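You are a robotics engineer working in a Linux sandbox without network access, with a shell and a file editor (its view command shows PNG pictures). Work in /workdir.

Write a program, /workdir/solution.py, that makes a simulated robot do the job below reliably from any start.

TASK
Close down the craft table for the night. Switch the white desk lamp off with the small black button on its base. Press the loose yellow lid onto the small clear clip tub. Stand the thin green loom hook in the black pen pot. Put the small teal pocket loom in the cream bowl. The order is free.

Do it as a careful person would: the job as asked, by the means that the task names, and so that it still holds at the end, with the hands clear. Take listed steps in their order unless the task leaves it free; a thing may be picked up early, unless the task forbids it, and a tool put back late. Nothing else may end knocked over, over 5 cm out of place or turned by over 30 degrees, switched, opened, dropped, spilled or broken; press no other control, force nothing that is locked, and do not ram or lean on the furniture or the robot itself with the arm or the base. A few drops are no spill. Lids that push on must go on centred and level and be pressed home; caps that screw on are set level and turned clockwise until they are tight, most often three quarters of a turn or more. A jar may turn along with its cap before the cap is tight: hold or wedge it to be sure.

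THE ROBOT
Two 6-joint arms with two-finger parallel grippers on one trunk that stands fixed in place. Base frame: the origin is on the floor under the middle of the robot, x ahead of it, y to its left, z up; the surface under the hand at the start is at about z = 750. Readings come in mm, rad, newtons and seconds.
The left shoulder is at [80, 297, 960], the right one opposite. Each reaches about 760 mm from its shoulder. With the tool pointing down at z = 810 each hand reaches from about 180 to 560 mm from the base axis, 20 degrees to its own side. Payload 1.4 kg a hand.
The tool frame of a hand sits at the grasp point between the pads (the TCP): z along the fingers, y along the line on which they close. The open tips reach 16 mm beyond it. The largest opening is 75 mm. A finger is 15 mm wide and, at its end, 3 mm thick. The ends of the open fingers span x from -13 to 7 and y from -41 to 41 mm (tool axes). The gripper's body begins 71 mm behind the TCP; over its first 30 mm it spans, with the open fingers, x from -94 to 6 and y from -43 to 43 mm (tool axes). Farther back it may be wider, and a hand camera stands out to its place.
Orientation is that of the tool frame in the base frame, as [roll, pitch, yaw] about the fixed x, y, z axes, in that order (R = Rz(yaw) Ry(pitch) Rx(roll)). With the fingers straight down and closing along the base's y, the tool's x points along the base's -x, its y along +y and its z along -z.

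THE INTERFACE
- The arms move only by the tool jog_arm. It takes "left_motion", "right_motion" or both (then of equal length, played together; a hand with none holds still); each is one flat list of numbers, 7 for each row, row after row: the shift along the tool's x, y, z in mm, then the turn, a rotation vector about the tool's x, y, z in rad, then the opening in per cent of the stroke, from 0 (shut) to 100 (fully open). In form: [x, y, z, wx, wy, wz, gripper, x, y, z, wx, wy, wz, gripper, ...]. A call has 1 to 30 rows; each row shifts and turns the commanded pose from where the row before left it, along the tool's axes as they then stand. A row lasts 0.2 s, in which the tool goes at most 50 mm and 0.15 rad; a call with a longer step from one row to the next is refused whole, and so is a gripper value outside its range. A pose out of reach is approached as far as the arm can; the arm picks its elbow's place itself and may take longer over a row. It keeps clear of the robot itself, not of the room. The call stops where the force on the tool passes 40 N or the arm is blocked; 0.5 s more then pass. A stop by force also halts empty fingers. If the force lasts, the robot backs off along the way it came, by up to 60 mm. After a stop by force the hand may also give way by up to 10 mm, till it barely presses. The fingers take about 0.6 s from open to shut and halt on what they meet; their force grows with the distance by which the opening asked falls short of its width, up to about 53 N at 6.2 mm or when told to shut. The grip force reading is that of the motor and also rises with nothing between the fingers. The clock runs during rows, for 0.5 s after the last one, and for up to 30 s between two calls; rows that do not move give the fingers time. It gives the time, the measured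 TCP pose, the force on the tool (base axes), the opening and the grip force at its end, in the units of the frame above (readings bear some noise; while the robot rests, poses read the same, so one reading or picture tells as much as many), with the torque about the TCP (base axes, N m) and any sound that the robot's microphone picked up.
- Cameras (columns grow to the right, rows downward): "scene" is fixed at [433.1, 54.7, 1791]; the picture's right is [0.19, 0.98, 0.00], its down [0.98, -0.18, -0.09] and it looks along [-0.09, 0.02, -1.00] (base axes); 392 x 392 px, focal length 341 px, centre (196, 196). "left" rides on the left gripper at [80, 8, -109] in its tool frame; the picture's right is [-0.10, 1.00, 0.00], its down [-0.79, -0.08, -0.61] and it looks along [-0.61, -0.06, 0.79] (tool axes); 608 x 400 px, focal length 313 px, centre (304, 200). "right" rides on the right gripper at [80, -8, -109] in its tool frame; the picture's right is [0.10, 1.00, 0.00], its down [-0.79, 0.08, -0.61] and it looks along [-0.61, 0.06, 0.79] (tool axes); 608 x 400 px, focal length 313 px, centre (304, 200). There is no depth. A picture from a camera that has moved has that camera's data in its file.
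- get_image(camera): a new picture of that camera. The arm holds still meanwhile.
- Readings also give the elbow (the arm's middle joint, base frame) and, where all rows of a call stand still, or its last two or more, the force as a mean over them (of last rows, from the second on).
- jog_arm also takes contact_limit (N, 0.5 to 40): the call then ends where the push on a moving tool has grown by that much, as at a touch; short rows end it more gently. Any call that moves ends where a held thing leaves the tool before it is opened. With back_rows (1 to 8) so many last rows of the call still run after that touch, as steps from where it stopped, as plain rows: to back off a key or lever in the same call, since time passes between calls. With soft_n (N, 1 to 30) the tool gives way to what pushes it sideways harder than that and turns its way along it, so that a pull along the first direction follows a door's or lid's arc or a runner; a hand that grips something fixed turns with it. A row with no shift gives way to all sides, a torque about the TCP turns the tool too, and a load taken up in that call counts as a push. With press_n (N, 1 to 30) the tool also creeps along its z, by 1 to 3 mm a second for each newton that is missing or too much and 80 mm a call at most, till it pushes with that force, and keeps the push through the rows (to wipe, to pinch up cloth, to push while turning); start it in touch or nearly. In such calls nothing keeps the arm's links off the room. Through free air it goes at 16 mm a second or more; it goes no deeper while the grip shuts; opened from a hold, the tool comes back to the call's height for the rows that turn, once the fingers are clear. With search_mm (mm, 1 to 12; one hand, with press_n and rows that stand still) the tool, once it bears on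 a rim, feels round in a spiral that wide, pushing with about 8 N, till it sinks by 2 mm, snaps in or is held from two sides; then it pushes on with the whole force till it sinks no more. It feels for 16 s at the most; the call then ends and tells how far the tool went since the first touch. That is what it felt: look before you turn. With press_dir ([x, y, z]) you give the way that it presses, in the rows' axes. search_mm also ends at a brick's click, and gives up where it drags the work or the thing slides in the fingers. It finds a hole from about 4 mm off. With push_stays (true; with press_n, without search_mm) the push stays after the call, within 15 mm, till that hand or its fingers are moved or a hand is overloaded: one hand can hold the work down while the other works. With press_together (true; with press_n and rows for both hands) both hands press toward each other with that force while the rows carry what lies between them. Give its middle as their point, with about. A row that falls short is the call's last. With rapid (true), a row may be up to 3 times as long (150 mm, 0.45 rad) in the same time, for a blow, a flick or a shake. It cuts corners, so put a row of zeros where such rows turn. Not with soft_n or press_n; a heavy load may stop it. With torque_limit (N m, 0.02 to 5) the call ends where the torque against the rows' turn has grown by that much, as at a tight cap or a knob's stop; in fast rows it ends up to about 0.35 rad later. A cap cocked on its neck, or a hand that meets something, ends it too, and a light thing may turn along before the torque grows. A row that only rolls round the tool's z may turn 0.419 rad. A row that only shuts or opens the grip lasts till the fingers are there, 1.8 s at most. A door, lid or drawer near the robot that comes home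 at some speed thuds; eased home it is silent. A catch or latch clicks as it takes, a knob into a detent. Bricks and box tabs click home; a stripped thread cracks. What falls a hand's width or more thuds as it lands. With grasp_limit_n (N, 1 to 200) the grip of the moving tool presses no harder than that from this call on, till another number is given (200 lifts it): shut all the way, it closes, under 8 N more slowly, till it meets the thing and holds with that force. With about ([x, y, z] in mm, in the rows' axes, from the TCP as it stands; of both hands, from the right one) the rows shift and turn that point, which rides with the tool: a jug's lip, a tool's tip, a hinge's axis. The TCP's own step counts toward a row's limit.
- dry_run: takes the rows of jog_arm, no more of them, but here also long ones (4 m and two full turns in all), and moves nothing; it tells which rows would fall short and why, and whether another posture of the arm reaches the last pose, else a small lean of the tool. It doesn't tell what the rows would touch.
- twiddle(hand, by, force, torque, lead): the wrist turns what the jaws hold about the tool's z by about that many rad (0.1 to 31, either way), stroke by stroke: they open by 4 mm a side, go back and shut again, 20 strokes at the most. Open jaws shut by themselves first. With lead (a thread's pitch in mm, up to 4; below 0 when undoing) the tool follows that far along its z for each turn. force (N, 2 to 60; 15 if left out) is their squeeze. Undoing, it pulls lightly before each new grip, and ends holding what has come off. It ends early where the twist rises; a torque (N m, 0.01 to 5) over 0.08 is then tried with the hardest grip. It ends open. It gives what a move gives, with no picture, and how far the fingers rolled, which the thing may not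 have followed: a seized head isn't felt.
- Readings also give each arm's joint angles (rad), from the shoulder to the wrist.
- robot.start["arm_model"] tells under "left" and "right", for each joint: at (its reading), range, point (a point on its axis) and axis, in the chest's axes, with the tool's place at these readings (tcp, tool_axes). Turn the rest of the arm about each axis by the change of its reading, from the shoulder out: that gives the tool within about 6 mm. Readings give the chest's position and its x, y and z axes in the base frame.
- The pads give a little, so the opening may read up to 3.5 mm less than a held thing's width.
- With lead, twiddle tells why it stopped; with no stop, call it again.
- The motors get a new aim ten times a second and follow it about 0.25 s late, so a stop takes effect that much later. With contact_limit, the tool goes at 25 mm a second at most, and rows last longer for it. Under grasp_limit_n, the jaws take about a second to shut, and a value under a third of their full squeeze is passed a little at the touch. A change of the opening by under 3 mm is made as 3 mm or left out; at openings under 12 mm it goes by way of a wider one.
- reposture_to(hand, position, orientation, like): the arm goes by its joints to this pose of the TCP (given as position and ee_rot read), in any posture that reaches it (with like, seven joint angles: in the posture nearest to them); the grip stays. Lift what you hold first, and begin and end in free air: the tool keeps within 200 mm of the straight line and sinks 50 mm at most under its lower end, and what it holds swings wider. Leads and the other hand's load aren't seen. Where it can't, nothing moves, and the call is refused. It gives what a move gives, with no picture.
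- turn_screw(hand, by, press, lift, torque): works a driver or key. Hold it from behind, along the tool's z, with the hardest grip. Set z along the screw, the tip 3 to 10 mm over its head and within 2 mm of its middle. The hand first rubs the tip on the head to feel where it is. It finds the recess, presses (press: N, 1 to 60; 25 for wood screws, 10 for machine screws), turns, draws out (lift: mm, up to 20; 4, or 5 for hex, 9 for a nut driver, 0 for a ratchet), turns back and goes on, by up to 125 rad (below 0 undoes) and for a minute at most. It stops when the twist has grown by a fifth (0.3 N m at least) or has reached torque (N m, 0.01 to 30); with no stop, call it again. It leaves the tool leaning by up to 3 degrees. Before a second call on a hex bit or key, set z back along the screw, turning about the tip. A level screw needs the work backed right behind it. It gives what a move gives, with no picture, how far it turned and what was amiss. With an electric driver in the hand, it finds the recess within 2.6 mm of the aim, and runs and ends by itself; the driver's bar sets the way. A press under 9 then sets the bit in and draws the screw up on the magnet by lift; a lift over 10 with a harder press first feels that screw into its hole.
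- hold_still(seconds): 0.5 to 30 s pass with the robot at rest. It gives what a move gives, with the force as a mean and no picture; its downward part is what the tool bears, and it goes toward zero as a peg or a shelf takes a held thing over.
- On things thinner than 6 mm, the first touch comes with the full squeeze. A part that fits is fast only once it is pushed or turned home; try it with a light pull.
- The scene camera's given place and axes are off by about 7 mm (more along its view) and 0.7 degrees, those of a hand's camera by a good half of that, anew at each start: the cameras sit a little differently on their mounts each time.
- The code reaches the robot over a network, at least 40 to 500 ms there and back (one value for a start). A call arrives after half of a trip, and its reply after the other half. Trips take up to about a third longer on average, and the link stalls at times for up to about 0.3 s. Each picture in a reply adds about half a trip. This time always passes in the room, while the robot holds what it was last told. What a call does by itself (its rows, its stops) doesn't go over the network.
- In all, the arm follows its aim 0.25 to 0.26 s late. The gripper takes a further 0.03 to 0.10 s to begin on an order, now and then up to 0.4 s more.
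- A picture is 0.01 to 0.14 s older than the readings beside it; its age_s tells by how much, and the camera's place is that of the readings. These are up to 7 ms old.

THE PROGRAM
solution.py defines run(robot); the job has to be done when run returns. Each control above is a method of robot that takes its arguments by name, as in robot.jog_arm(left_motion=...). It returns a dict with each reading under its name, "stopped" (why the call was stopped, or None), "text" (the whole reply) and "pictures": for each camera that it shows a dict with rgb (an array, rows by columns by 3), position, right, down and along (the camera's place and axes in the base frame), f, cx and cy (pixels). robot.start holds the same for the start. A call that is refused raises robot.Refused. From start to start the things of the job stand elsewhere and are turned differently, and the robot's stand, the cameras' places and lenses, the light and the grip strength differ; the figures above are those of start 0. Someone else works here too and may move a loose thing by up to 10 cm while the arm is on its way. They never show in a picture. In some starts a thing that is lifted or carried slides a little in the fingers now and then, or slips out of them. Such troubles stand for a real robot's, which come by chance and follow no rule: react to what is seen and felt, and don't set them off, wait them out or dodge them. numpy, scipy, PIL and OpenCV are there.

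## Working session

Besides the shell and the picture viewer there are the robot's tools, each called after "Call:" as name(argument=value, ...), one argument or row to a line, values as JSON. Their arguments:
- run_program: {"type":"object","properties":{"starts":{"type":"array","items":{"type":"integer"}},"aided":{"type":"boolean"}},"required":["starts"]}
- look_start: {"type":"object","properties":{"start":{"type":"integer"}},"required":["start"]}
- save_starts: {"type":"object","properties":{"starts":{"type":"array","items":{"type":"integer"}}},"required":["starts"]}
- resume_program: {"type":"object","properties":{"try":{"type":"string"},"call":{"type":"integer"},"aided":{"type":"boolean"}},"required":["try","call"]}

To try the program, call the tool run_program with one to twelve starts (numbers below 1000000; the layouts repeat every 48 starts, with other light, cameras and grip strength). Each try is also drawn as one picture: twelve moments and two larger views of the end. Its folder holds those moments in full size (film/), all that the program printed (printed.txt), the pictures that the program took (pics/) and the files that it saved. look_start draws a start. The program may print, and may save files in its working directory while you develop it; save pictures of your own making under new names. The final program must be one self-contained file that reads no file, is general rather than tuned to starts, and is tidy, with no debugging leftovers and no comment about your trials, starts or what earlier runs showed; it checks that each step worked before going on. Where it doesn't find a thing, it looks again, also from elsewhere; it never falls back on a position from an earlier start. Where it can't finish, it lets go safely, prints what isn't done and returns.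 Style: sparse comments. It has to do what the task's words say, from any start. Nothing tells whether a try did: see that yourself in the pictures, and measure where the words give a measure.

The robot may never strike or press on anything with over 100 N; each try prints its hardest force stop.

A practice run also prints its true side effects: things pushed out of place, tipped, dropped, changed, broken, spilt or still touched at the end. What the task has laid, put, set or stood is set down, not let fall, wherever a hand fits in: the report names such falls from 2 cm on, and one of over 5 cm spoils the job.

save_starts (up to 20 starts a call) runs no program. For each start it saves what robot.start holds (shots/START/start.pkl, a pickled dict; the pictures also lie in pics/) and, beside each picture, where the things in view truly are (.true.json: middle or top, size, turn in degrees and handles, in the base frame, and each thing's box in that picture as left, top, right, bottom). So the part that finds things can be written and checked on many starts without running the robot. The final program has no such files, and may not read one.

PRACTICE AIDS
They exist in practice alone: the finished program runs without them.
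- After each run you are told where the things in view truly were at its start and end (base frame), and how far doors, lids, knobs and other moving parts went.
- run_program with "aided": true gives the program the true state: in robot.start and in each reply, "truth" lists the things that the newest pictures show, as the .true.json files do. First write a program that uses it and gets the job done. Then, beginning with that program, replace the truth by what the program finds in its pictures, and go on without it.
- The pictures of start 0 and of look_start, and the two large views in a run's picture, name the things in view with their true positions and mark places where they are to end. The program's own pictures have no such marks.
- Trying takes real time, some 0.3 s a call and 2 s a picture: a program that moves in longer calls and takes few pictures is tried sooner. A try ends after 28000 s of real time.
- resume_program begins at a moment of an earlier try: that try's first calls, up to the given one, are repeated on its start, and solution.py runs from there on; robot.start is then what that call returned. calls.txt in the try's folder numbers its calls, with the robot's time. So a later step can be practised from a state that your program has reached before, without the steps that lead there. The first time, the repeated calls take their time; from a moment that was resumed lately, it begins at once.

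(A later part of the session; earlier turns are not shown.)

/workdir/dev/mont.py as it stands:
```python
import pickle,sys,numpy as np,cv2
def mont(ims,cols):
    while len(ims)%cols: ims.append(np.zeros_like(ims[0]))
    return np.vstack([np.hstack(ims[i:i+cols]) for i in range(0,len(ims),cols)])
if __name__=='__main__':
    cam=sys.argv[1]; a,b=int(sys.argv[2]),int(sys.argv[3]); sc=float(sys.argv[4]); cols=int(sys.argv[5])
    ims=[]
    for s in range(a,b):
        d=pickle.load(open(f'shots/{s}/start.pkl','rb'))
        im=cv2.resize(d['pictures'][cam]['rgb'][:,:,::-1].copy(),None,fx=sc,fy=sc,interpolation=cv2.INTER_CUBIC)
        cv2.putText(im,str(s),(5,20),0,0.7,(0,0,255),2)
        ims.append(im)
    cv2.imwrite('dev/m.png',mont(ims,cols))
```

Call:
run_program(
  starts=[0],
  aided=true,
)

```text
start 0: the program ran to its end; ended at 38 s after 34 calls; force stops 0; side effects: none; picture: runs/003_start0/film.png
truly, at the start (base frame, mm): desk lamp switch middle [720.0, 183.0, 772.0], slid to -0.0 (shut 0.0, open 2.0); clip tub middle [405.0, 211.0, 765.0], turned 87.0 degrees; spare loom hook middle [296.0, 222.0, 753.0], turned 163.0 degrees; pen pot top [231.0, 38.0, 754.0], turned -31.0 degrees; pocket loom middle [393.0, 111.0, 761.0], turned -169.0 degrees; sorting bowl top [374.0, -54.0, 757.0], turned 108.0 degrees; pencil middle [203.0, 22.0, 839.0], turned 31.0 degrees; pencil middle [259.0, 54.0, 839.0], turned -150.0 degrees; pen middle [232.0, 9.0, 825.0], turned 89.0 degrees; pen middle [255.0, 23.0, 825.0], turned 151.0 degrees; pen middle [232.0, 66.0, 825.0], turned -95.0 degrees; marker pen middle [218.0, 48.0, 821.0], turned 75.0 degrees; pen pot middle [231.0, 38.0, 799.0], turned -31.0 degrees; sorting bowl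 middle [374.0, -54.0, 769.0], turned 108.0 degrees; lid middle [540.0, 250.0, 755.0], turned -90.0 degrees
truly, at the end (base frame, mm): desk lamp switch middle [720.0, 183.0, 772.0], slid to -0.0 (shut 0.0, open 2.0); clip tub middle [405.0, 211.0, 765.0], turned 87.0 degrees; spare loom hook middle [296.0, 222.0, 753.0], turned 163.0 degrees; pen pot top [231.0, 38.0, 754.0], turned -31.0 degrees; pocket loom middle [393.0, 111.0, 761.0], turned -169.0 degrees; sorting bowl top [374.0, -54.0, 757.0], turned 108.0 degrees; pen middle [232.0, 66.0, 825.0], turned -95.0 degrees; marker pen middle [218.0, 48.0, 821.0], turned 75.0 degrees; pencil middle [203.0, 22.0, 839.0], turned 31.0 degrees; pen pot middle [231.0, 38.0, 799.0], turned -31.0 degrees; pen middle [232.0, 9.0, 825.0], turned 89.0 degrees; kitchen scale middle [300.0, -550.0, 759.0], turned -90.0 degrees; kitchen scale tare button middle [214.0, -605.0, 769.0], slid to -0.0 (shut 0.0, open 2.0); loose blue loom band middle [444.0, -521.0, 751.0]; loose blue loom band middle [465.0, -500.0, 751.0]; lid middle [540.0, 250.0, 755.0], turned -90.0 degrees
truly, parts that move: desk lamp switch slides from 0 (shut) to 2 (open) mm: -0 at the start, -0 to -0 on the way, -0 at the end; kitchen scale tare button slides from 0 (shut) to 2 (open) mm: -0 at the start, -0 to -0 on the way, -0 at the end
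 the tool's z of: [2.269, -1.92]
chest position: [0.0, -0.1, 959.8]
chest axes: [[1.0, 0.0, 0.0], [0.0, 1.0, 0.0], [0.0, 0.0, 1.0]]
dict_keys(['stopped', 'text', 'time_s', 'left_position', 'left_ee_rot', 'left_force', 'left_ft_torque', 'left_opening', 'left_grip_force', 'left_joint angles', 'left_elbow', 'right_position', 'right_ee_rot', 'right_force', 'right_ft_torque', 'right_opening', 'right_grip_force', 'right_joint angles', 'right_elbow', "right joints allow a turn about the tool's z of", 'chest position', 'chest axes', 'truth', 'pictures'])
left t=4.3 (1.3) go [400. 250. 990.] err [-0.5 -1.6  1.4] [-0.1 -0.3  0.1] F [-5.4, -0.4, -2.6] op 75.0 None []
taken
dict_keys(['stopped', 'text', 'taken', 'truth', 'pictures'])
left t=5.5 (0.8) go [400. 200. 990.] err [-0.8 43.9  0.2] [  0.1 -17.3  -0.1] F [-6.0, 1.2, -3.0] op 75.0 None []
left t=6.7 (0.5) go [480. 200. 960.] err [-79.3  42.9  28.7] [ -3.  -17.1  19.2] F [-5.5, 1.2, -2.0] op 75.0 None []
left t=7.9 (0.6) go [480. 150. 980.] err [-77.2  87.5   9.2] [ -7.5 -16.7  46.4] F [-4.1, 0.4, -2.3] op 75.0 None []
left t=10.6 (1.4) go [450. 250. 900.] err [-111.1   35.5  -18. ] [ -6.7 -16.1  45.1] F [3.9, 1.7, 0.6] op 75.0 None []
left t=12.5 (1.0) go [450. 250. 850.] err [-95.7  36.2 -15.1] [ -7.3 -16.   45.4] F [2.7, 0.5, 0.6] op 75.0 None []
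left t=15.1 (1.3) go [450. 250. 850.] err [-96.4  35.1 -16.6] [ -6.9 -16.   45.4] F [2.4, 0.4, -1.8] op 75.0 None []
left t=19.3 (2.4) go [450. 250. 850.] err [-96.1  35.6 -14.1] [ -7.4 -16.5  46. ] F [-0.9, 1.1, 0.5] op 75.0 None []
left t=22.5 (1.7) go [540. 250. 820.] err [-119.2   99.6    6. ] [ -6.9 -16.8  45.1] F [-2.7, -2.1, 0.2] op 75.0 None []
left t=24.4 (1.0) go [540. 250. 900.] err [-139.1   99.6    1.1] [ -7.3 -15.9  45.4] F [2.5, 1.3, 0.9] op 75.0 None []
left t=26.6 (1.1) go [420. 200. 830.] err [-45.1  31.1  -7.6] [ -7.2 -16.8  46.3] F [-2.3, 0.7, 1.1] op 75.0 None []
left t=28.5 (1.0) go [330. 250. 850.] err [-54.2 -47.8 -39.2] [ -6.9 -16.   45.6] F [3.5, 0.0, 0.2] op 75.0 None []
left t=30.7 (1.2) go [330. 250. 990.] err [-98.1 -49.7 -49.2] [ -6.5 -15.9  45.6] F [-1.2, -1.8, -2.8] op 75.0 None []
left t=33.4 (1.4) go [ 330.  100. 1000.] err [  0.8  -4.9 -12.3] [ -7.3 -16.3  46.2] F [-3.2, 2.8, -2.6] op 75.0 None []
left t=34.8 (0.7) go [400.  50. 990.] err [-16.2  55.2   7.5] [ -9.  -20.6  45.6] F [-9.3, 3.3, -4.0] op 75.0 None []
left t=37.6 (1.4) go [400. 250. 990.] err [-149.6   -6.5  -43.8] [ -8.3 -19.9  44.6] F [0.7, -0.4, 1.7] op 75.0 None []
```

```bash
cd /workdir; ls runs/003_start0 runs/003_start0/pics | head -30; head -40 runs/003_start0/printed.txt; cat runs/003_start0/calls.txt | cut -c1-200| head -12; python3 - <<'E'
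import pickle
L=pickle.load(open('runs/003_start0/log.pkl','rb'))
for r in L[1:6]:
    print(r['move']['text']); print()
print(L[1]['truth'])
E
```

```text
runs/003_start0:
calls.txt
film
film.png
log.pkl
pics
printed.txt
solution.py

runs/003_start0/pics:
000_left.json
000_left.png
000_right.json
000_right.png
000_scene.json
000_scene.png
003_left.json
003_left.png
006_left.json
006_left.png
008_left.json
008_left.png
010_left.json
010_left.png
013_left.json
013_left.png
015_left.json
015_left.png
017_left.json
017_left.png
right t=2.6 (2.1) go [ 260. -420. 1000.] err [-0.4  1.2 -0.5] [-0.3 -0.1 -0.2] F [-3.5, 1.9, -3.1] op 75.0 None []
time_s: 2.6
left_position: [302.7, 253.6, 978.7]
left_ee_rot: [-3.138, 0.004, -3.141]
left_force: [-0.1, 0.0, -0.3]
left_ft_torque: [0.02, 0.05, 0.02]
left_opening: 75.0
left_grip_force: 0.1
left_joint angles: [0.159, 0.066, 0.0, 1.761, 1.311, 1.569, 0.159]
left_elbow: [97.1, 293.8, 1223.0]
right_position: [259.6, -418.8, 999.5]
right_ee_rot: [-3.138, 0.003, 2.789]
right_force: [-3.5, 1.9, -3.1]
right_ft_torque: [-0.07, -0.06, -0.06]
right_opening: 75.0
right_grip_force: 0.0
right_joint angles: [-0.506, 0.012, 0.0, 1.737, 1.389, 1.574, -0.154]
right_elbow: [80.0, -311.0, 1224.1]
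right joints allow a turn about the tool's z of: [2.269, -1.92]
chest position: [0.0, -0.1, 959.8]
chest axes: [[1.0, 0.0, 0.0], [0.0, 1.0, 0.0], [0.0, 0.0, 1.0]]
dict_keys(['stopped', 'text', 'time_s', 'left_position', 'left_ee_rot', 'left_force', 'left_ft_torque', 'left_opening', 'left_grip_force', 'left_joint angles', 'left_elbow', 'right_position', 'right_ee_rot', 'right_force', 'right_ft_torque', 'right_opening', 'right_grip_force', 'right_joint angles', 'right_elbow', "right joints allow a turn about the tool's z of", 'chest position', 'chest axes', 'truth', 'pictures'])
left t=4.3 (1.3) go [400. 250. 990.] err [-0.5 -1.6  1.4] [-0.1 -0.3  0.1] F [-5.4, -0.4, -2.6] op 75.0 None []
taken
dict_keys(['stopped', 'text', 'taken', 'truth', 'pictures'])
left t=5.5 (0.8) go [400. 200. 990.] err [-0.8 43.9  0.2] [  0.1 -17.3  -0.1] F [-6.0, 1.2, -3.0] op 75.0 None []
left t=6.7 (0.5) go [480. 200. 960.] err [-79.3  42.9  28.7] [ -3.  -17.1  19.2] F [-5.5, 1.2, -2.0] op 75.0 None []
left t=7.9 (0.6) go [480. 150. 980.] err [-77.2  87.5   9.2] [ -7.5 -16.7  46.4] F [-4.1, 0.4, -2.3] op 75.0 None []
left t=10.6 (1.4) go [450. 250. 900.] err [-111.1   35.5  -18. ] [ -6.7 -16.1  45.1] F [3.9, 1.7, 0.6] op 75.0 None []
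left t=12.5 (1.0) go [450. 250. 850.] err [-95.7  36.2 -15.1] [ -7.3 -16.   45.4] F [2.7, 0.5, 0.6] op 75.0 None []
left t=15.1 (1.3) go [450. 250. 850.] err [-96.4  35.1 -16.6] [ -6.9 -16.   45.4] F [2.4, 0.4, -1.8] op 75.0 None []
left t=19.3 (2.4) go [450. 250. 850.] err [-96.1  35.6 -14.1] [ -7.4 -16.5  46. ] F [-0.9, 1.1, 0.5] op 75.0 None []
left t=22.5 (1.7) go [540. 250. 820.] err [-119.2   99.6    6. ] [ -6.9 -16.8  45.1] F [-2.7, -2.1, 0.2] op 75.0 None []
left t=24.4 (1.0) go [540. 250. 900.] err [-139.1   99.6    1.1] [ -7.3 -15.9  45.4] F [2.5, 1.3, 0.9] op 75.0 None []
left t=26.6 (1.1) go [420. 200. 830.] err [-45.1  31.1  -7.6] [ -7.2 -16.8  46.3] F [-2.3, 0.7, 1.1] op 75.0 None []
left t=28.5 (1.0) go [330. 250. 850.] err [-54.2 -47.8 -39.2] [ -6.9 -16.   45.6] F [3.5, 0.0, 0.2] op 75.0 None []
left t=30.7 (1.2) go [330. 250. 990.] err [-98.1 -49.7 -49.2] [ -6.5 -15.9  45.6] F [-1.2, -1.8, -2.8] op 75.0 None []
left t=33.4 (1.4) go [ 330.  100. 1000.] err [  0.8  -4.9 -12.3] [ -7.3 -16.3  46.2] F [-3.2, 2.8, -2.6] op 75.0 None []
left t=34.8 (0.7) go [400.  50. 990.] err [-16.2  55.2   7.5] [ -9.  -20.6  45.6] F [-9.3, 3.3, -4.0] op 75.0 None []
left t=37.6 (1.4) go [400. 250. 990.] err [-149.6   -6.5  -43.8] [ -8.3 -19.9  44.6] F [0.7, -0.4, 1.7] op 75.0 None []
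1 2.6 s jog_arm
2 4.3 s jog_arm
3 4.5 s get_image
4 5.5 s jog_arm
5 5.7 s get_image
6 6.7 s jog_arm
7 6.9 s get_image
8 7.9 s jog_arm
9 8.0 s get_image
10 10.6 s jog_arm
11 10.8 s get_image
12 12.5 s jog_arm
time_s: 4.3
left_position: [399.5, 248.4, 991.4]
left_ee_rot: [-3.14, 0.006, -3.14]
left_force: [-5.4, -0.4, -2.6]
left_mean force: [-6.35, 0.01, -3.12]
left_ft_torque: [-0.01, -0.02, 0.03]
left_opening: 75.0
left_grip_force: 0.1
left_joint angles: [0.133, 0.454, 0.0, 1.218, 1.463, 1.569, 0.134]
left_elbow: [194.8, 281.9, 1197.0]
right_position: [259.6, -419.2, 999.6]
right_ee_rot: [-3.138, 0.003, 2.789]
right_force: [-3.6, 1.3, -2.5]
right_mean force: [-2.89, 1.85, -2.25]
right_ft_torque: [-0.05, -0.01, -0.05]
right_opening: 75.0
right_grip_force: 0.1
right_joint angles: [-0.508, 0.012, 0.0, 1.737, 1.389, 1.574, -0.155]
right_elbow: [80.0, -311.0, 1224.1]
left joints allow a turn about the tool's z of: [2.269, -1.92]
chest position: [0.0, -0.1, 959.8]
chest axes: [[1.0, 0.0, 0.0], [0.0, 1.0, 0.0], [0.0, 0.0, 1.0]]

time_s: 5.5
left_position: [399.2, 243.9, 990.2]
left_ee_rot: [3.14, -0.047, 3.141]
left_force: [-6.0, 1.2, -3.0]
left_ft_torque: [0.0, -0.06, -0.04]
left_opening: 75.0
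left_grip_force: 0.0
left_joint angles: [0.143, 0.511, 0.0, 1.15, 1.529, 1.566, 0.143]
left_elbow: [208.0, 279.1, 1190.0]
left hand out of reach, approached as far as the arm can: row 1 (row 1: joint 4 at its end (1 is at the shoulder); short by 9.0 mm and 0.07 rad)
right_position: [259.6, -419.2, 999.6]
right_ee_rot: [-3.138, 0.005, 2.789]
right_force: [-1.9, 1.6, -2.5]
right_ft_torque: [-0.06, -0.09, -0.04]
right_opening: 75.0
right_grip_force: 0.0
right_joint angles: [-0.508, 0.012, 0.0, 1.737, 1.389, 1.574, -0.155]
right_elbow: [80.0, -311.0, 1224.1]
left joints allow a turn about the tool's z of: [2.269, -1.92]
chest position: [0.0, -0.1, 959.8]
chest axes: [[1.0, 0.0, 0.0], [0.0, 1.0, 0.0], [0.0, 0.0, 1.0]]

time_s: 6.7
left_position: [400.7, 242.9, 988.7]
left_ee_rot: [3.14, -0.047, 3.131]
left_force: [-5.5, 1.2, -2.0]
left_ft_torque: [-0.02, 0.02, 0.01]
left_opening: 75.0
left_grip_force: 0.1
left_joint angles: [0.147, 0.518, 0.0, 1.143, 1.525, 1.566, 0.136]
left_elbow: [209.0, 277.9, 1188.9]
left hand out of reach, approached as far as the arm can: row 1 (row 1: joint 4 at its end (1 is at the shoulder); short by 24.0 mm and 0.105 rad)
right_position: [259.7, -419.3, 999.7]
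right_ee_rot: [-3.138, 0.005, 2.789]
right_force: [-2.8, 2.0, -2.1]
right_ft_torque: [-0.02, -0.04, -0.07]
right_opening: 75.0
right_grip_force: 0.1
right_joint angles: [-0.508, 0.012, 0.0, 1.735, 1.389, 1.574, -0.155]
right_elbow: [80.0, -311.0, 1224.1]
left joints allow a turn about the tool's z of: [2.269, -1.92]
chest position: [0.0, -0.1, 959.8]
chest axes: [[1.0, 0.0, 0.0], [0.0, 1.0, 0.0], [0.0, 0.0, 1.0]]

time_s: 7.9
left_position: [402.8, 237.5, 989.2]
left_ee_rot: [3.128, -0.038, 3.088]
left_force: [-4.1, 0.4, -2.3]
left_ft_torque: [-0.03, 0.0, 0.04]
left_opening: 75.0
left_grip_force: 0.2
left_joint angles: [0.171, 0.527, 0.0, 1.127, 1.527, 1.581, 0.117]
left_elbow: [210.1, 274.0, 1187.9]
left hand out of reach, approached as far as the arm can: row 1 (row 1: joint 4 at its end (1 is at the shoulder); short by 6.0 mm and 0.052 rad)
right_position: [259.7, -419.3, 999.7]
right_ee_rot: [-3.138, 0.005, 2.789]
right_force: [-2.3, 1.4, -1.7]
right_ft_torque: [-0.02, -0.03, -0.04]
right_opening: 75.0
right_grip_force: 0.0
right_joint angles: [-0.508, 0.012, 0.0, 1.735, 1.389, 1.574, -0.155]
right_elbow: [80.0, -311.0, 1224.1]
left joints allow a turn about the tool's z of: [2.269, -1.92]
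chest position: [0.0, -0.1, 959.8]
chest axes: [[1.0, 0.0, 0.0], [0.0, 1.0, 0.0], [0.0, 0.0, 1.0]]

time_s: 10.6
left_position: [338.9, 285.5, 882.0]
left_ee_rot: [-2.931, -0.134, -2.4]
left_force: [3.9, 1.7, 0.6]
left_mean force: [4.56, 1.02, -0.33]
left_ft_torque: [0.02, 0.03, -0.02]
left_opening: 75.0
left_grip_force: 0.1
left_joint angles: [-0.18, 0.229, 0.0, 2.016, 0.897, 1.321, 0.576]
left_elbow: [139.1, 313.9, 1217.1]
right_position: [259.8, -419.6, 999.6]
right_ee_rot: [-3.138, 0.005, 2.789]
right_force: [-2.3, 0.9, -1.6]
right_mean force: [-2.57, 1.71, -2.01]
right_ft_torque: [-0.02, -0.06, -0.04]
right_opening: 75.0
right_grip_force: 0.1
right_joint angles: [-0.508, 0.012, 0.0, 1.735, 1.389, 1.574, -0.155]
right_elbow: [80.0, -311.0, 1224.1]
left joints allow a turn about the tool's z of: [2.793, -1.396]
chest position: [0.0, -0.1, 959.8]
chest axes: [[1.0, 0.0, 0.0], [0.0, 1.0, 0.0], [0.0, 0.0, 1.0]]

[{'name': 'desk lamp switch', 'centre': [720.0, 183.0, 772.0], 'handles': [[720.0, 183.0, 775.0]], 'moves': 'slides', 'axis': [0.0, 0.0, -1.0], 'now': -0.0, 'shut_open': [0.0, 2.0]}, {'name': 'clip tub', 'centre': [405.0, 211.0, 765.0], 'size': [58.0, 58.0, 29.0], 'yaw': 87.0, 'tilt': 0, 'foot_top_z': [750.0, 779.0]}, {'name': 'spare loom hook', 'centre': [296.0, 222.0, 753.0], 'size': [128.0, 8.0, 7.0], 'yaw': 163.0, 'tilt': 0, 'foot_top_z': [750.0, 757.0]}, {'name': 'pen pot', 'top': [231.0, 38.0, 754.0], 'size': [55.0, 55.0], 'yaw': -31.0}, {'name': 'pocket loom', 'centre': [393.0, 111.0, 761.0], 'size': [62.0, 34.0, 23.0], 'yaw': -169.0, 'tilt': 0, 'foot_top_z': [750.0, 773.0]}, {'name': 'sorting bowl', 'top': [374.0, -54.0, 757.0], 'size': [49.0, 49.0], 'yaw': 108.0}, {'name': 'C-clip', 'centre': [406.0, 224.0, 755.0], 'size': [11.0, 7.0, 2.0], 'yaw': 37.0,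 'tilt': 0, 'foot_top_z': [754.0, 756.0]}, {'name': 'C-clip', 'centre': [394.0, 218.0, 755.0], 'size': [11.0, 7.0, 2.0], 'yaw': -99.0, 'tilt': 0, 'foot_top_z': [754.0, 756.0]}, {'name': 'C-clip', 'centre': [417.0, 217.0, 755.0], 'size': [11.0, 7.0, 2.0], 'yaw': -84.0, 'tilt': 0, 'foot_top_z': [754.0, 756.0]}, {'name': 'C-clip', 'centre': [393.0, 205.0, 755.0], 'size': [11.0, 7.0, 2.0], 'yaw': 153.0, 'tilt': 0, 'foot_top_z': [754.0, 756.0]}, {'name': 'C-clip', 'centre': [416.0, 203.0, 755.0], 'size': [11.0, 7.0, 2.0], 'yaw': -178.0, 'tilt': 0, 'foot_top_z': [754.0, 756.0]}, {'name': 'C-clip', 'centre': [404.0, 198.0, 755.0], 'size': [11.0, 7.0, 2.0], 'yaw': -32.0, 'tilt': 0, 'foot_top_z': [754.0, 756.0]}, {'name': 'kitchen scale', 'centre': [300.0, -550.0, 759.0], 'size': [170.0, 220.0, 18.0], 'yaw': -90.0, 'tilt': 0, 'foot_top_z': [750.0, 768.0]}, {'name': 'lid', 'centre': [540.0, 250.0, 755.0], 'size': [66.0, 66.0, 10.0], 'yaw': -90.0, 'tilt': 0, 'foot_top_z': [750.0, 759.0]}, {'name': 'pencil', 'centre': [259.0, 54.0, 839.0], 'size': [172.0, 8.0, 8.0], 'yaw': -150.0, 'tilt': 96, 'foot_top_z': [753.0, 925.0]}, {'name': 'pen', 'centre': [232.0, 66.0, 825.0], 'size': [142.0, 12.0, 10.0], 'yaw': -95.0, 'tilt': 91, 'foot_top_z': [753.0, 896.0]}]
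```

```bash
cd /workdir; cat > dev/show.py <<'E'
import sys,cv2,glob,numpy as np
sys.path.insert(0,'/workdir/dev')
from mont import mont
def show(files,sc=1,cols=3,out='/workdir/dev/m.png'):
    ims=[]
    for f in files:
        im=cv2.imread(f)
        if im.shape[:2]!=(400,608):
            c=np.zeros((400,608,3),np.uint8); k=min(400/im.shape[0],608/im.shape[1]); im=cv2.resize(im,None,fx=k,fy=k,interpolation=cv2.INTER_AREA); c[:im.shape[0],:im.shape[1]]=im[:400,:608]; im=c
        im=cv2.resize(im,None,fx=sc,fy=sc,interpolation=cv2.INTER_AREA if sc<1 else cv2.INTER_CUBIC)
        cv2.putText(im,f.split('/')[-1][:-4],(3,14),0,0.5,(0,255,255),1); ims.append(im)
    cv2.imwrite(out,mont(ims,cols))
if __name__=='__main__':
    show(sys.argv[3:],float(sys.argv[1]),int(sys.argv[2]))
E
ls runs/003_start0/pics/*png | xargs -n1 basename | xargs; python3 dev/show.py 1 2 runs/003_start0/pics/{003,013,017,021}_left.png
```

```text
000_left.png 000_right.png 000_scene.png 003_left.png 006_left.png 008_left.png 010_left.png 013_left.png 015_left.png 017_left.png 020_left.png 022_left.png 025_left.png 027_left.png 029_left.png 032_left.png 034_left.png 036_left.png 039_left.png 040_scene.png[ WARN:0@0.041] global loadsave.cpp:275 findDecoder imread_('runs/003_start0/pics/021_left.png'): can't open/read file: check file path/integrity
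Traceback (most recent call last):
  File "/workdir/dev/show.py", line 14, in <module>
    show(sys.argv[3:],float(sys.argv[1]),int(sys.argv[2]))
    ~~~~^^^^^^^^^^^^^^^^^^^^^^^^^^^^^^^^^^^^^^^^^^^^^^^^^^
  File "/workdir/dev/show.py", line 8, in show
    if im.shape[:2]!=(400,608):
       ^^^^^^^^
AttributeError: 'NoneType' object has no attribute 'shape'
```

View /workdir/dev/m.png

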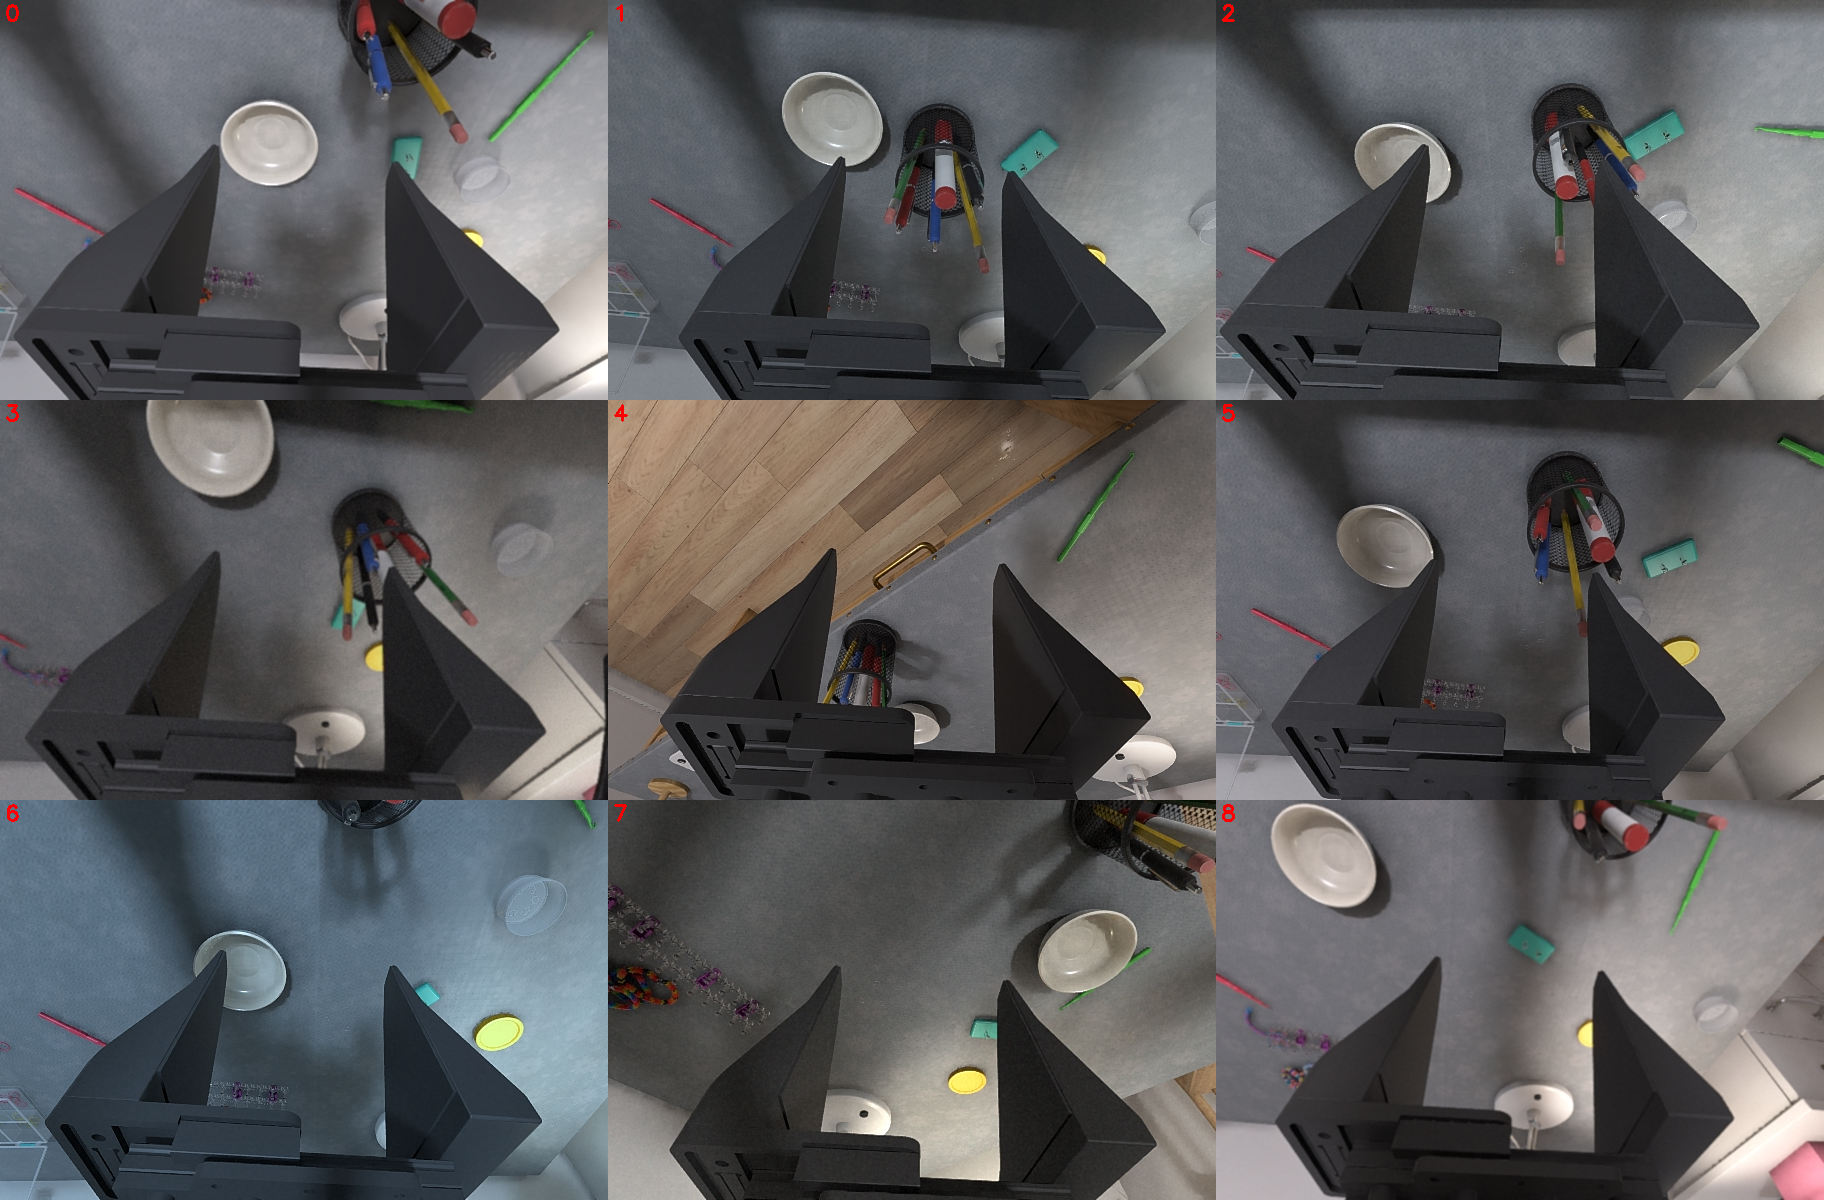

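```bash
cd /workdir; cat > dev/base.py <<'E'
import numpy as np, pickle, time
from scipy.spatial.transform import Rotation as Rot
def rv(v): return Rot.from_rotvec(v).as_matrix()
def rpy(e): return Rot.from_euler('xyz',e).as_matrix()
def logR(R): return Rot.from_matrix(R).as_rotvec()
def rx(a): c,s=np.cos(a),np.sin(a); return np.array([[1,0,0],[0,c,-s],[0,s,c]])
def ry(a): c,s=np.cos(a),np.sin(a); return np.array([[c,0,s],[0,1,0],[-s,0,c]])
def rz(a): c,s=np.cos(a),np.sin(a); return np.array([[c,-s,0],[s,c,0],[0,0,1]])
DOWN=np.diag([-1.,1,-1])
R0=np.array([[0,0,1.],[0,1,0],[-1,0,0]])
SG={'left':1,'right':-1}
JI=[0,1,3,4,5,6]
LO=np.array([-2.583,-1.536,0.035,-1.536,0.035,-2.059]);HI=np.array([3.019,2.059,3.054,1.536,3.107,2.059])
def fk(h,q):
    s=SG[h];A=rz(-s*q[0]);p=np.array([60,300*s,960.])+A@[20,0,0]
    R=A@ry(q[1]);p=p+R@[0,0,264]
    R=R@ry(q[2]-np.pi/2);p=p+R@[245,0,60]
    R=R@ry(q[3]);p=p+R@[74,0,0]
    R=R@rz(s*(q[4]-np.pi/2))@rx(-s*q[5])@R0
    return p+R@[44,0,166.4],R
def ik(h,p,R):
    s=SG[h];W=p-R@[44,0,166.4]-np.array([60,300*s,960.]);az=np.arctan2(W[1],W[0])
    M=rz(-az)@R@R0.T
    pitch=np.arctan2(-M[2,0],M[0,0]);yaw=np.arcsin(np.clip(M[1,0],-1,1));roll=np.arctan2(-M[1,2],M[1,1])
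    x=np.hypot(W[0],W[1])-20-74*np.cos(pitch);z=W[2]+74*np.sin(pitch)
    l1,l2=264,np.hypot(245,60);c=(x*x+z*z-l1*l1-l2*l2)/(2*l1*l2)
    if abs(c)>1: return None
    e=np.arccos(c);q2=np.arctan2(x,z)-np.arctan2(l2*np.sin(e),l1+l2*np.cos(e));q3=e+np.arctan2(60,245)
    q=np.array([-s*az,q2,q3,pitch-q2-q3+np.pi/2,s*yaw+np.pi/2,-s*roll])
    return q
def okq(q,m=0.03): return q is not None and np.all(q>LO+m) and np.all(q<HI-m)
def ori(yaw=0,tilt=0,roll=0):
    return rz(np.radians(yaw))@ry(-np.radians(tilt))@DOWN@rz(np.radians(roll))
class Arm:
    def __init__(s,robot,h):
        s.r=robot;s.h=h;s.last=robot.start
        s.p=np.array(robot.start[h+'_position']);s.R=rpy(robot.start[h+'_ee_rot']);s.g=100
    def rows(s,p,R,g,step=40,turn=0.13,rest=0):
        n=int(max(1,np.ceil(np.linalg.norm(p-s.p)/step),np.ceil(np.linalg.norm(logR(s.R.T@R))/turn)))
        w=logR(s.R.T@R)/n;d=(p-s.p)/n;Rc=s.R;o=[];pc=s.p
        for i in range(n):
            o+=[*(Rc.T@d),*w,g];Rc=Rc@rv(w);pc=pc+d
            if not okq(ik(s.h,pc,Rc),0.01): return None
        o+=[0,0,0,0,0,0,g]*rest
        return [float(x) for x in o]
    def go(s,p,R=None,g=None,step=40,turn=0.13,rest=0,**k):
        p=np.array(p,float);R=s.R if R is None else R;g=s.g if g is None else g
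        rows=s.rows(p,R,g,step,turn,rest)
        if rows is None: print('no ik',p); return None
        r=s.r.jog_arm(**{s.h+'_motion':rows},**k)
        s.p,s.R,s.g,s.last=p,R,g,r
        print('%s t=%.1f go'%(s.h,r['time_s']),p.round(1),'err',(np.array(r[s.h+'_position'])-p).round(1),np.degrees(logR(rpy(r[s.h+'_ee_rot'])@R.T)).round(1),'F',r[s.h+'_force'],'op',r[s.h+'_opening'],r['stopped'],[l for l in r['text'].split('\n') if 'reach' in l or 'sound' in l or 'heard' in l])
        return r
E
python3 - <<'E'
import sys; sys.path.insert(0,'dev')
from base import *
L=pickle.load(open('runs/003_start0/log.pkl','rb'))
for r in L[1:-1:3]:
  for h in SG:
    m=r['move'];q=np.array(m[h+'_joint angles'])[JI];p,R=fk(h,q)
    print((p-m[h+'_position']).round(1),np.degrees(logR(R@rpy(m[h+'_ee_rot']).T)).round(2),(ik(h,np.array(m[h+'_position']),rpy(m[h+'_ee_rot']))-q).round(3))
# reach with the tool straight down / tilted
for tilt in(-30,-15,0,15,30,45):
  for z in (766,800,850,900,950,1000,1050,1100):
    xs=[x for x in range(100,900,5) if okq(ik('left',np.array([x,300,z]),ori(0,tilt)))]
    print(tilt,z,(xs[0]-60,xs[-1]-60) if xs else None,end=' | ')
  print()
E
```

```text
[ 0.2 -0.1  0.1] [-0.06 -0.02 -0.03] [ 0.    -0.001  0.002 -0.     0.001  0.001]
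[-0.2 -0.2 -0.5] [-0.01 -0.   -0.02] [ 0.001  0.    -0.003  0.002 -0.     0.001]
[ 0.3 -0.2 -0.1] [ 0.07 -0.01 -0.02] [-0.001 -0.002  0.002 -0.    -0.001 -0.001]
[ 0.1 -0.3 -0.2] [-0.02  0.01 -0.02] [ 0.001 -0.001 -0.     0.001 -0.     0.   ]
[ 0.1 -0.3 -0.2] [-0.03  0.08  0.04] [-0.001 -0.002  0.001 -0.001 -0.    -0.002]
[ 0.2 -0.1  0.2] [-0.08 -0.09 -0.02] [-0.     0.001  0.     0.001 -0.    -0.   ]
[-0.3  0.1 -0.2] [0.07 0.03 0.01] [-0.     0.001 -0.001  0.001 -0.001  0.   ]
[-0.   0.1 -0.1] [-0.04  0.01 -0.02] [-0.001  0.    -0.001  0.    -0.001 -0.001]
[ 0.1 -0.2 -0. ] [-0.02 -0.04  0.08] [-0.001  0.001 -0.001  0.001  0.    -0.002]
[ 0.3 -0.1  0.2] [-0.1  -0.09 -0.02] [-0.001  0.001  0.     0.001 -0.001 -0.001]
[ 0.  -0.2 -0. ] [-0.1  -0.02 -0.05] [ 0.001  0.    -0.001  0.001  0.002  0.001]
[ 0.4 -0.1 -0.1] [-0.1  -0.09 -0.02] [-0.001  0.001 -0.     0.002 -0.001 -0.001]
-30 766 (40, 350) | -30 800 (40, 335) | -30 850 (40, 305) | -30 900 (40, 255) | -30 950 (70, 125) | -30 1000 None | -30 1050 None | -30 1100 None | 
-15 766 (40, 425) | -15 800 (40, 415) | -15 850 (40, 390) | -15 900 (40, 355) | -15 950 (45, 290) | -15 1000 None | -15 1050 None | -15 1100 None | 
0 766 (60, 490) | 0 800 (40, 485) | 0 850 (40, 470) | 0 900 (40, 450) | 0 950 (40, 410) | 0 1000 (110, 340) | 0 1050 None | 0 1100 None | 
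15 766 (120, 550) | 15 800 (80, 545) | 15 850 (40, 535) | 15 900 (40, 520) | 15 950 (40, 495) | 15 1000 (75, 460) | 15 1050 (135, 400) | 15 1100 None | 
30 766 (190, 615) | 30 800 (165, 610) | 30 850 (70, 600) | 30 900 (50, 585) | 30 950 (50, 565) | 30 1000 (55, 540) | 30 1050 (85, 505) | 30 1100 (135, 455) | 
45 766 (255, 675) | 45 800 (245, 670) | 45 850 (140, 665) | 45 900 (120, 655) | 45 950 (90, 635) | 45 1000 (90, 615) | 45 1050 (90, 585) | 45 1100 (90, 545) | 
```

```bash
cd /workdir; cat dev/base.py > solution.py; cat >> solution.py <<'E'
def run(robot):
    log=[robot.start]
    L=Arm(robot,'left');Rr=Arm(robot,'right')
    def shot(a):
        r=robot.get_image(camera=a.h)
        r['cmd']=(a.p.copy(),a.R.copy()); r['move']=a.last; r['h']=a.h; log.append(r)
    Rr.go([260,-420,990],ori(-20,10))
    for p,y,t,ro in [([400,250,970],0,0,0),([480,250,950],0,10,0),([480,180,950],-20,10,0),([470,150,920],-20,0,-40),([450,250,900],0,-10,0),([450,250,850],0,0,0),([450,250,850],0,0,50),([450,250,850],0,0,-60),([520,250,820],0,0,0),([540,200,860],-10,25,0),([600,180,860],-10,35,0),([620,150,860],-15,45,0),([460,200,830],-20,0,0),([340,250,850],0,0,0),([340,250,850],0,30,0),([340,250,850],0,-20,0),([330,250,970],0,0,0),([400,100,980],-35,10,0),([440,30,950],-35,15,0),([400,250,970],0,0,0),([300,350,970],10,0,0)]:
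        if L.go(p,ori(y,t,ro),rest=2): shot(L)
    log.append(robot.get_image(camera='scene'))
    for p,y,t,ro in [([400,-200,970],10,0,0),([400,-50,970],35,5,0),([450,0,950],35,15,0),([480,60,920],40,25,0),([450,0,870],35,10,0),([450,0,870],35,10,40),([450,0,870],35,10,-40),([420,-80,850],30,0,0),([500,-50,850],30,15,0),([600,50,870],30,45,0),([500,-200,900],10,10,0),([400,-200,970],10,0,0)]:
        if Rr.go(p,ori(y,t,ro),rest=2): shot(Rr)
    pickle.dump(log,open('log.pkl','wb'))
E
```

```text
(no output)
```

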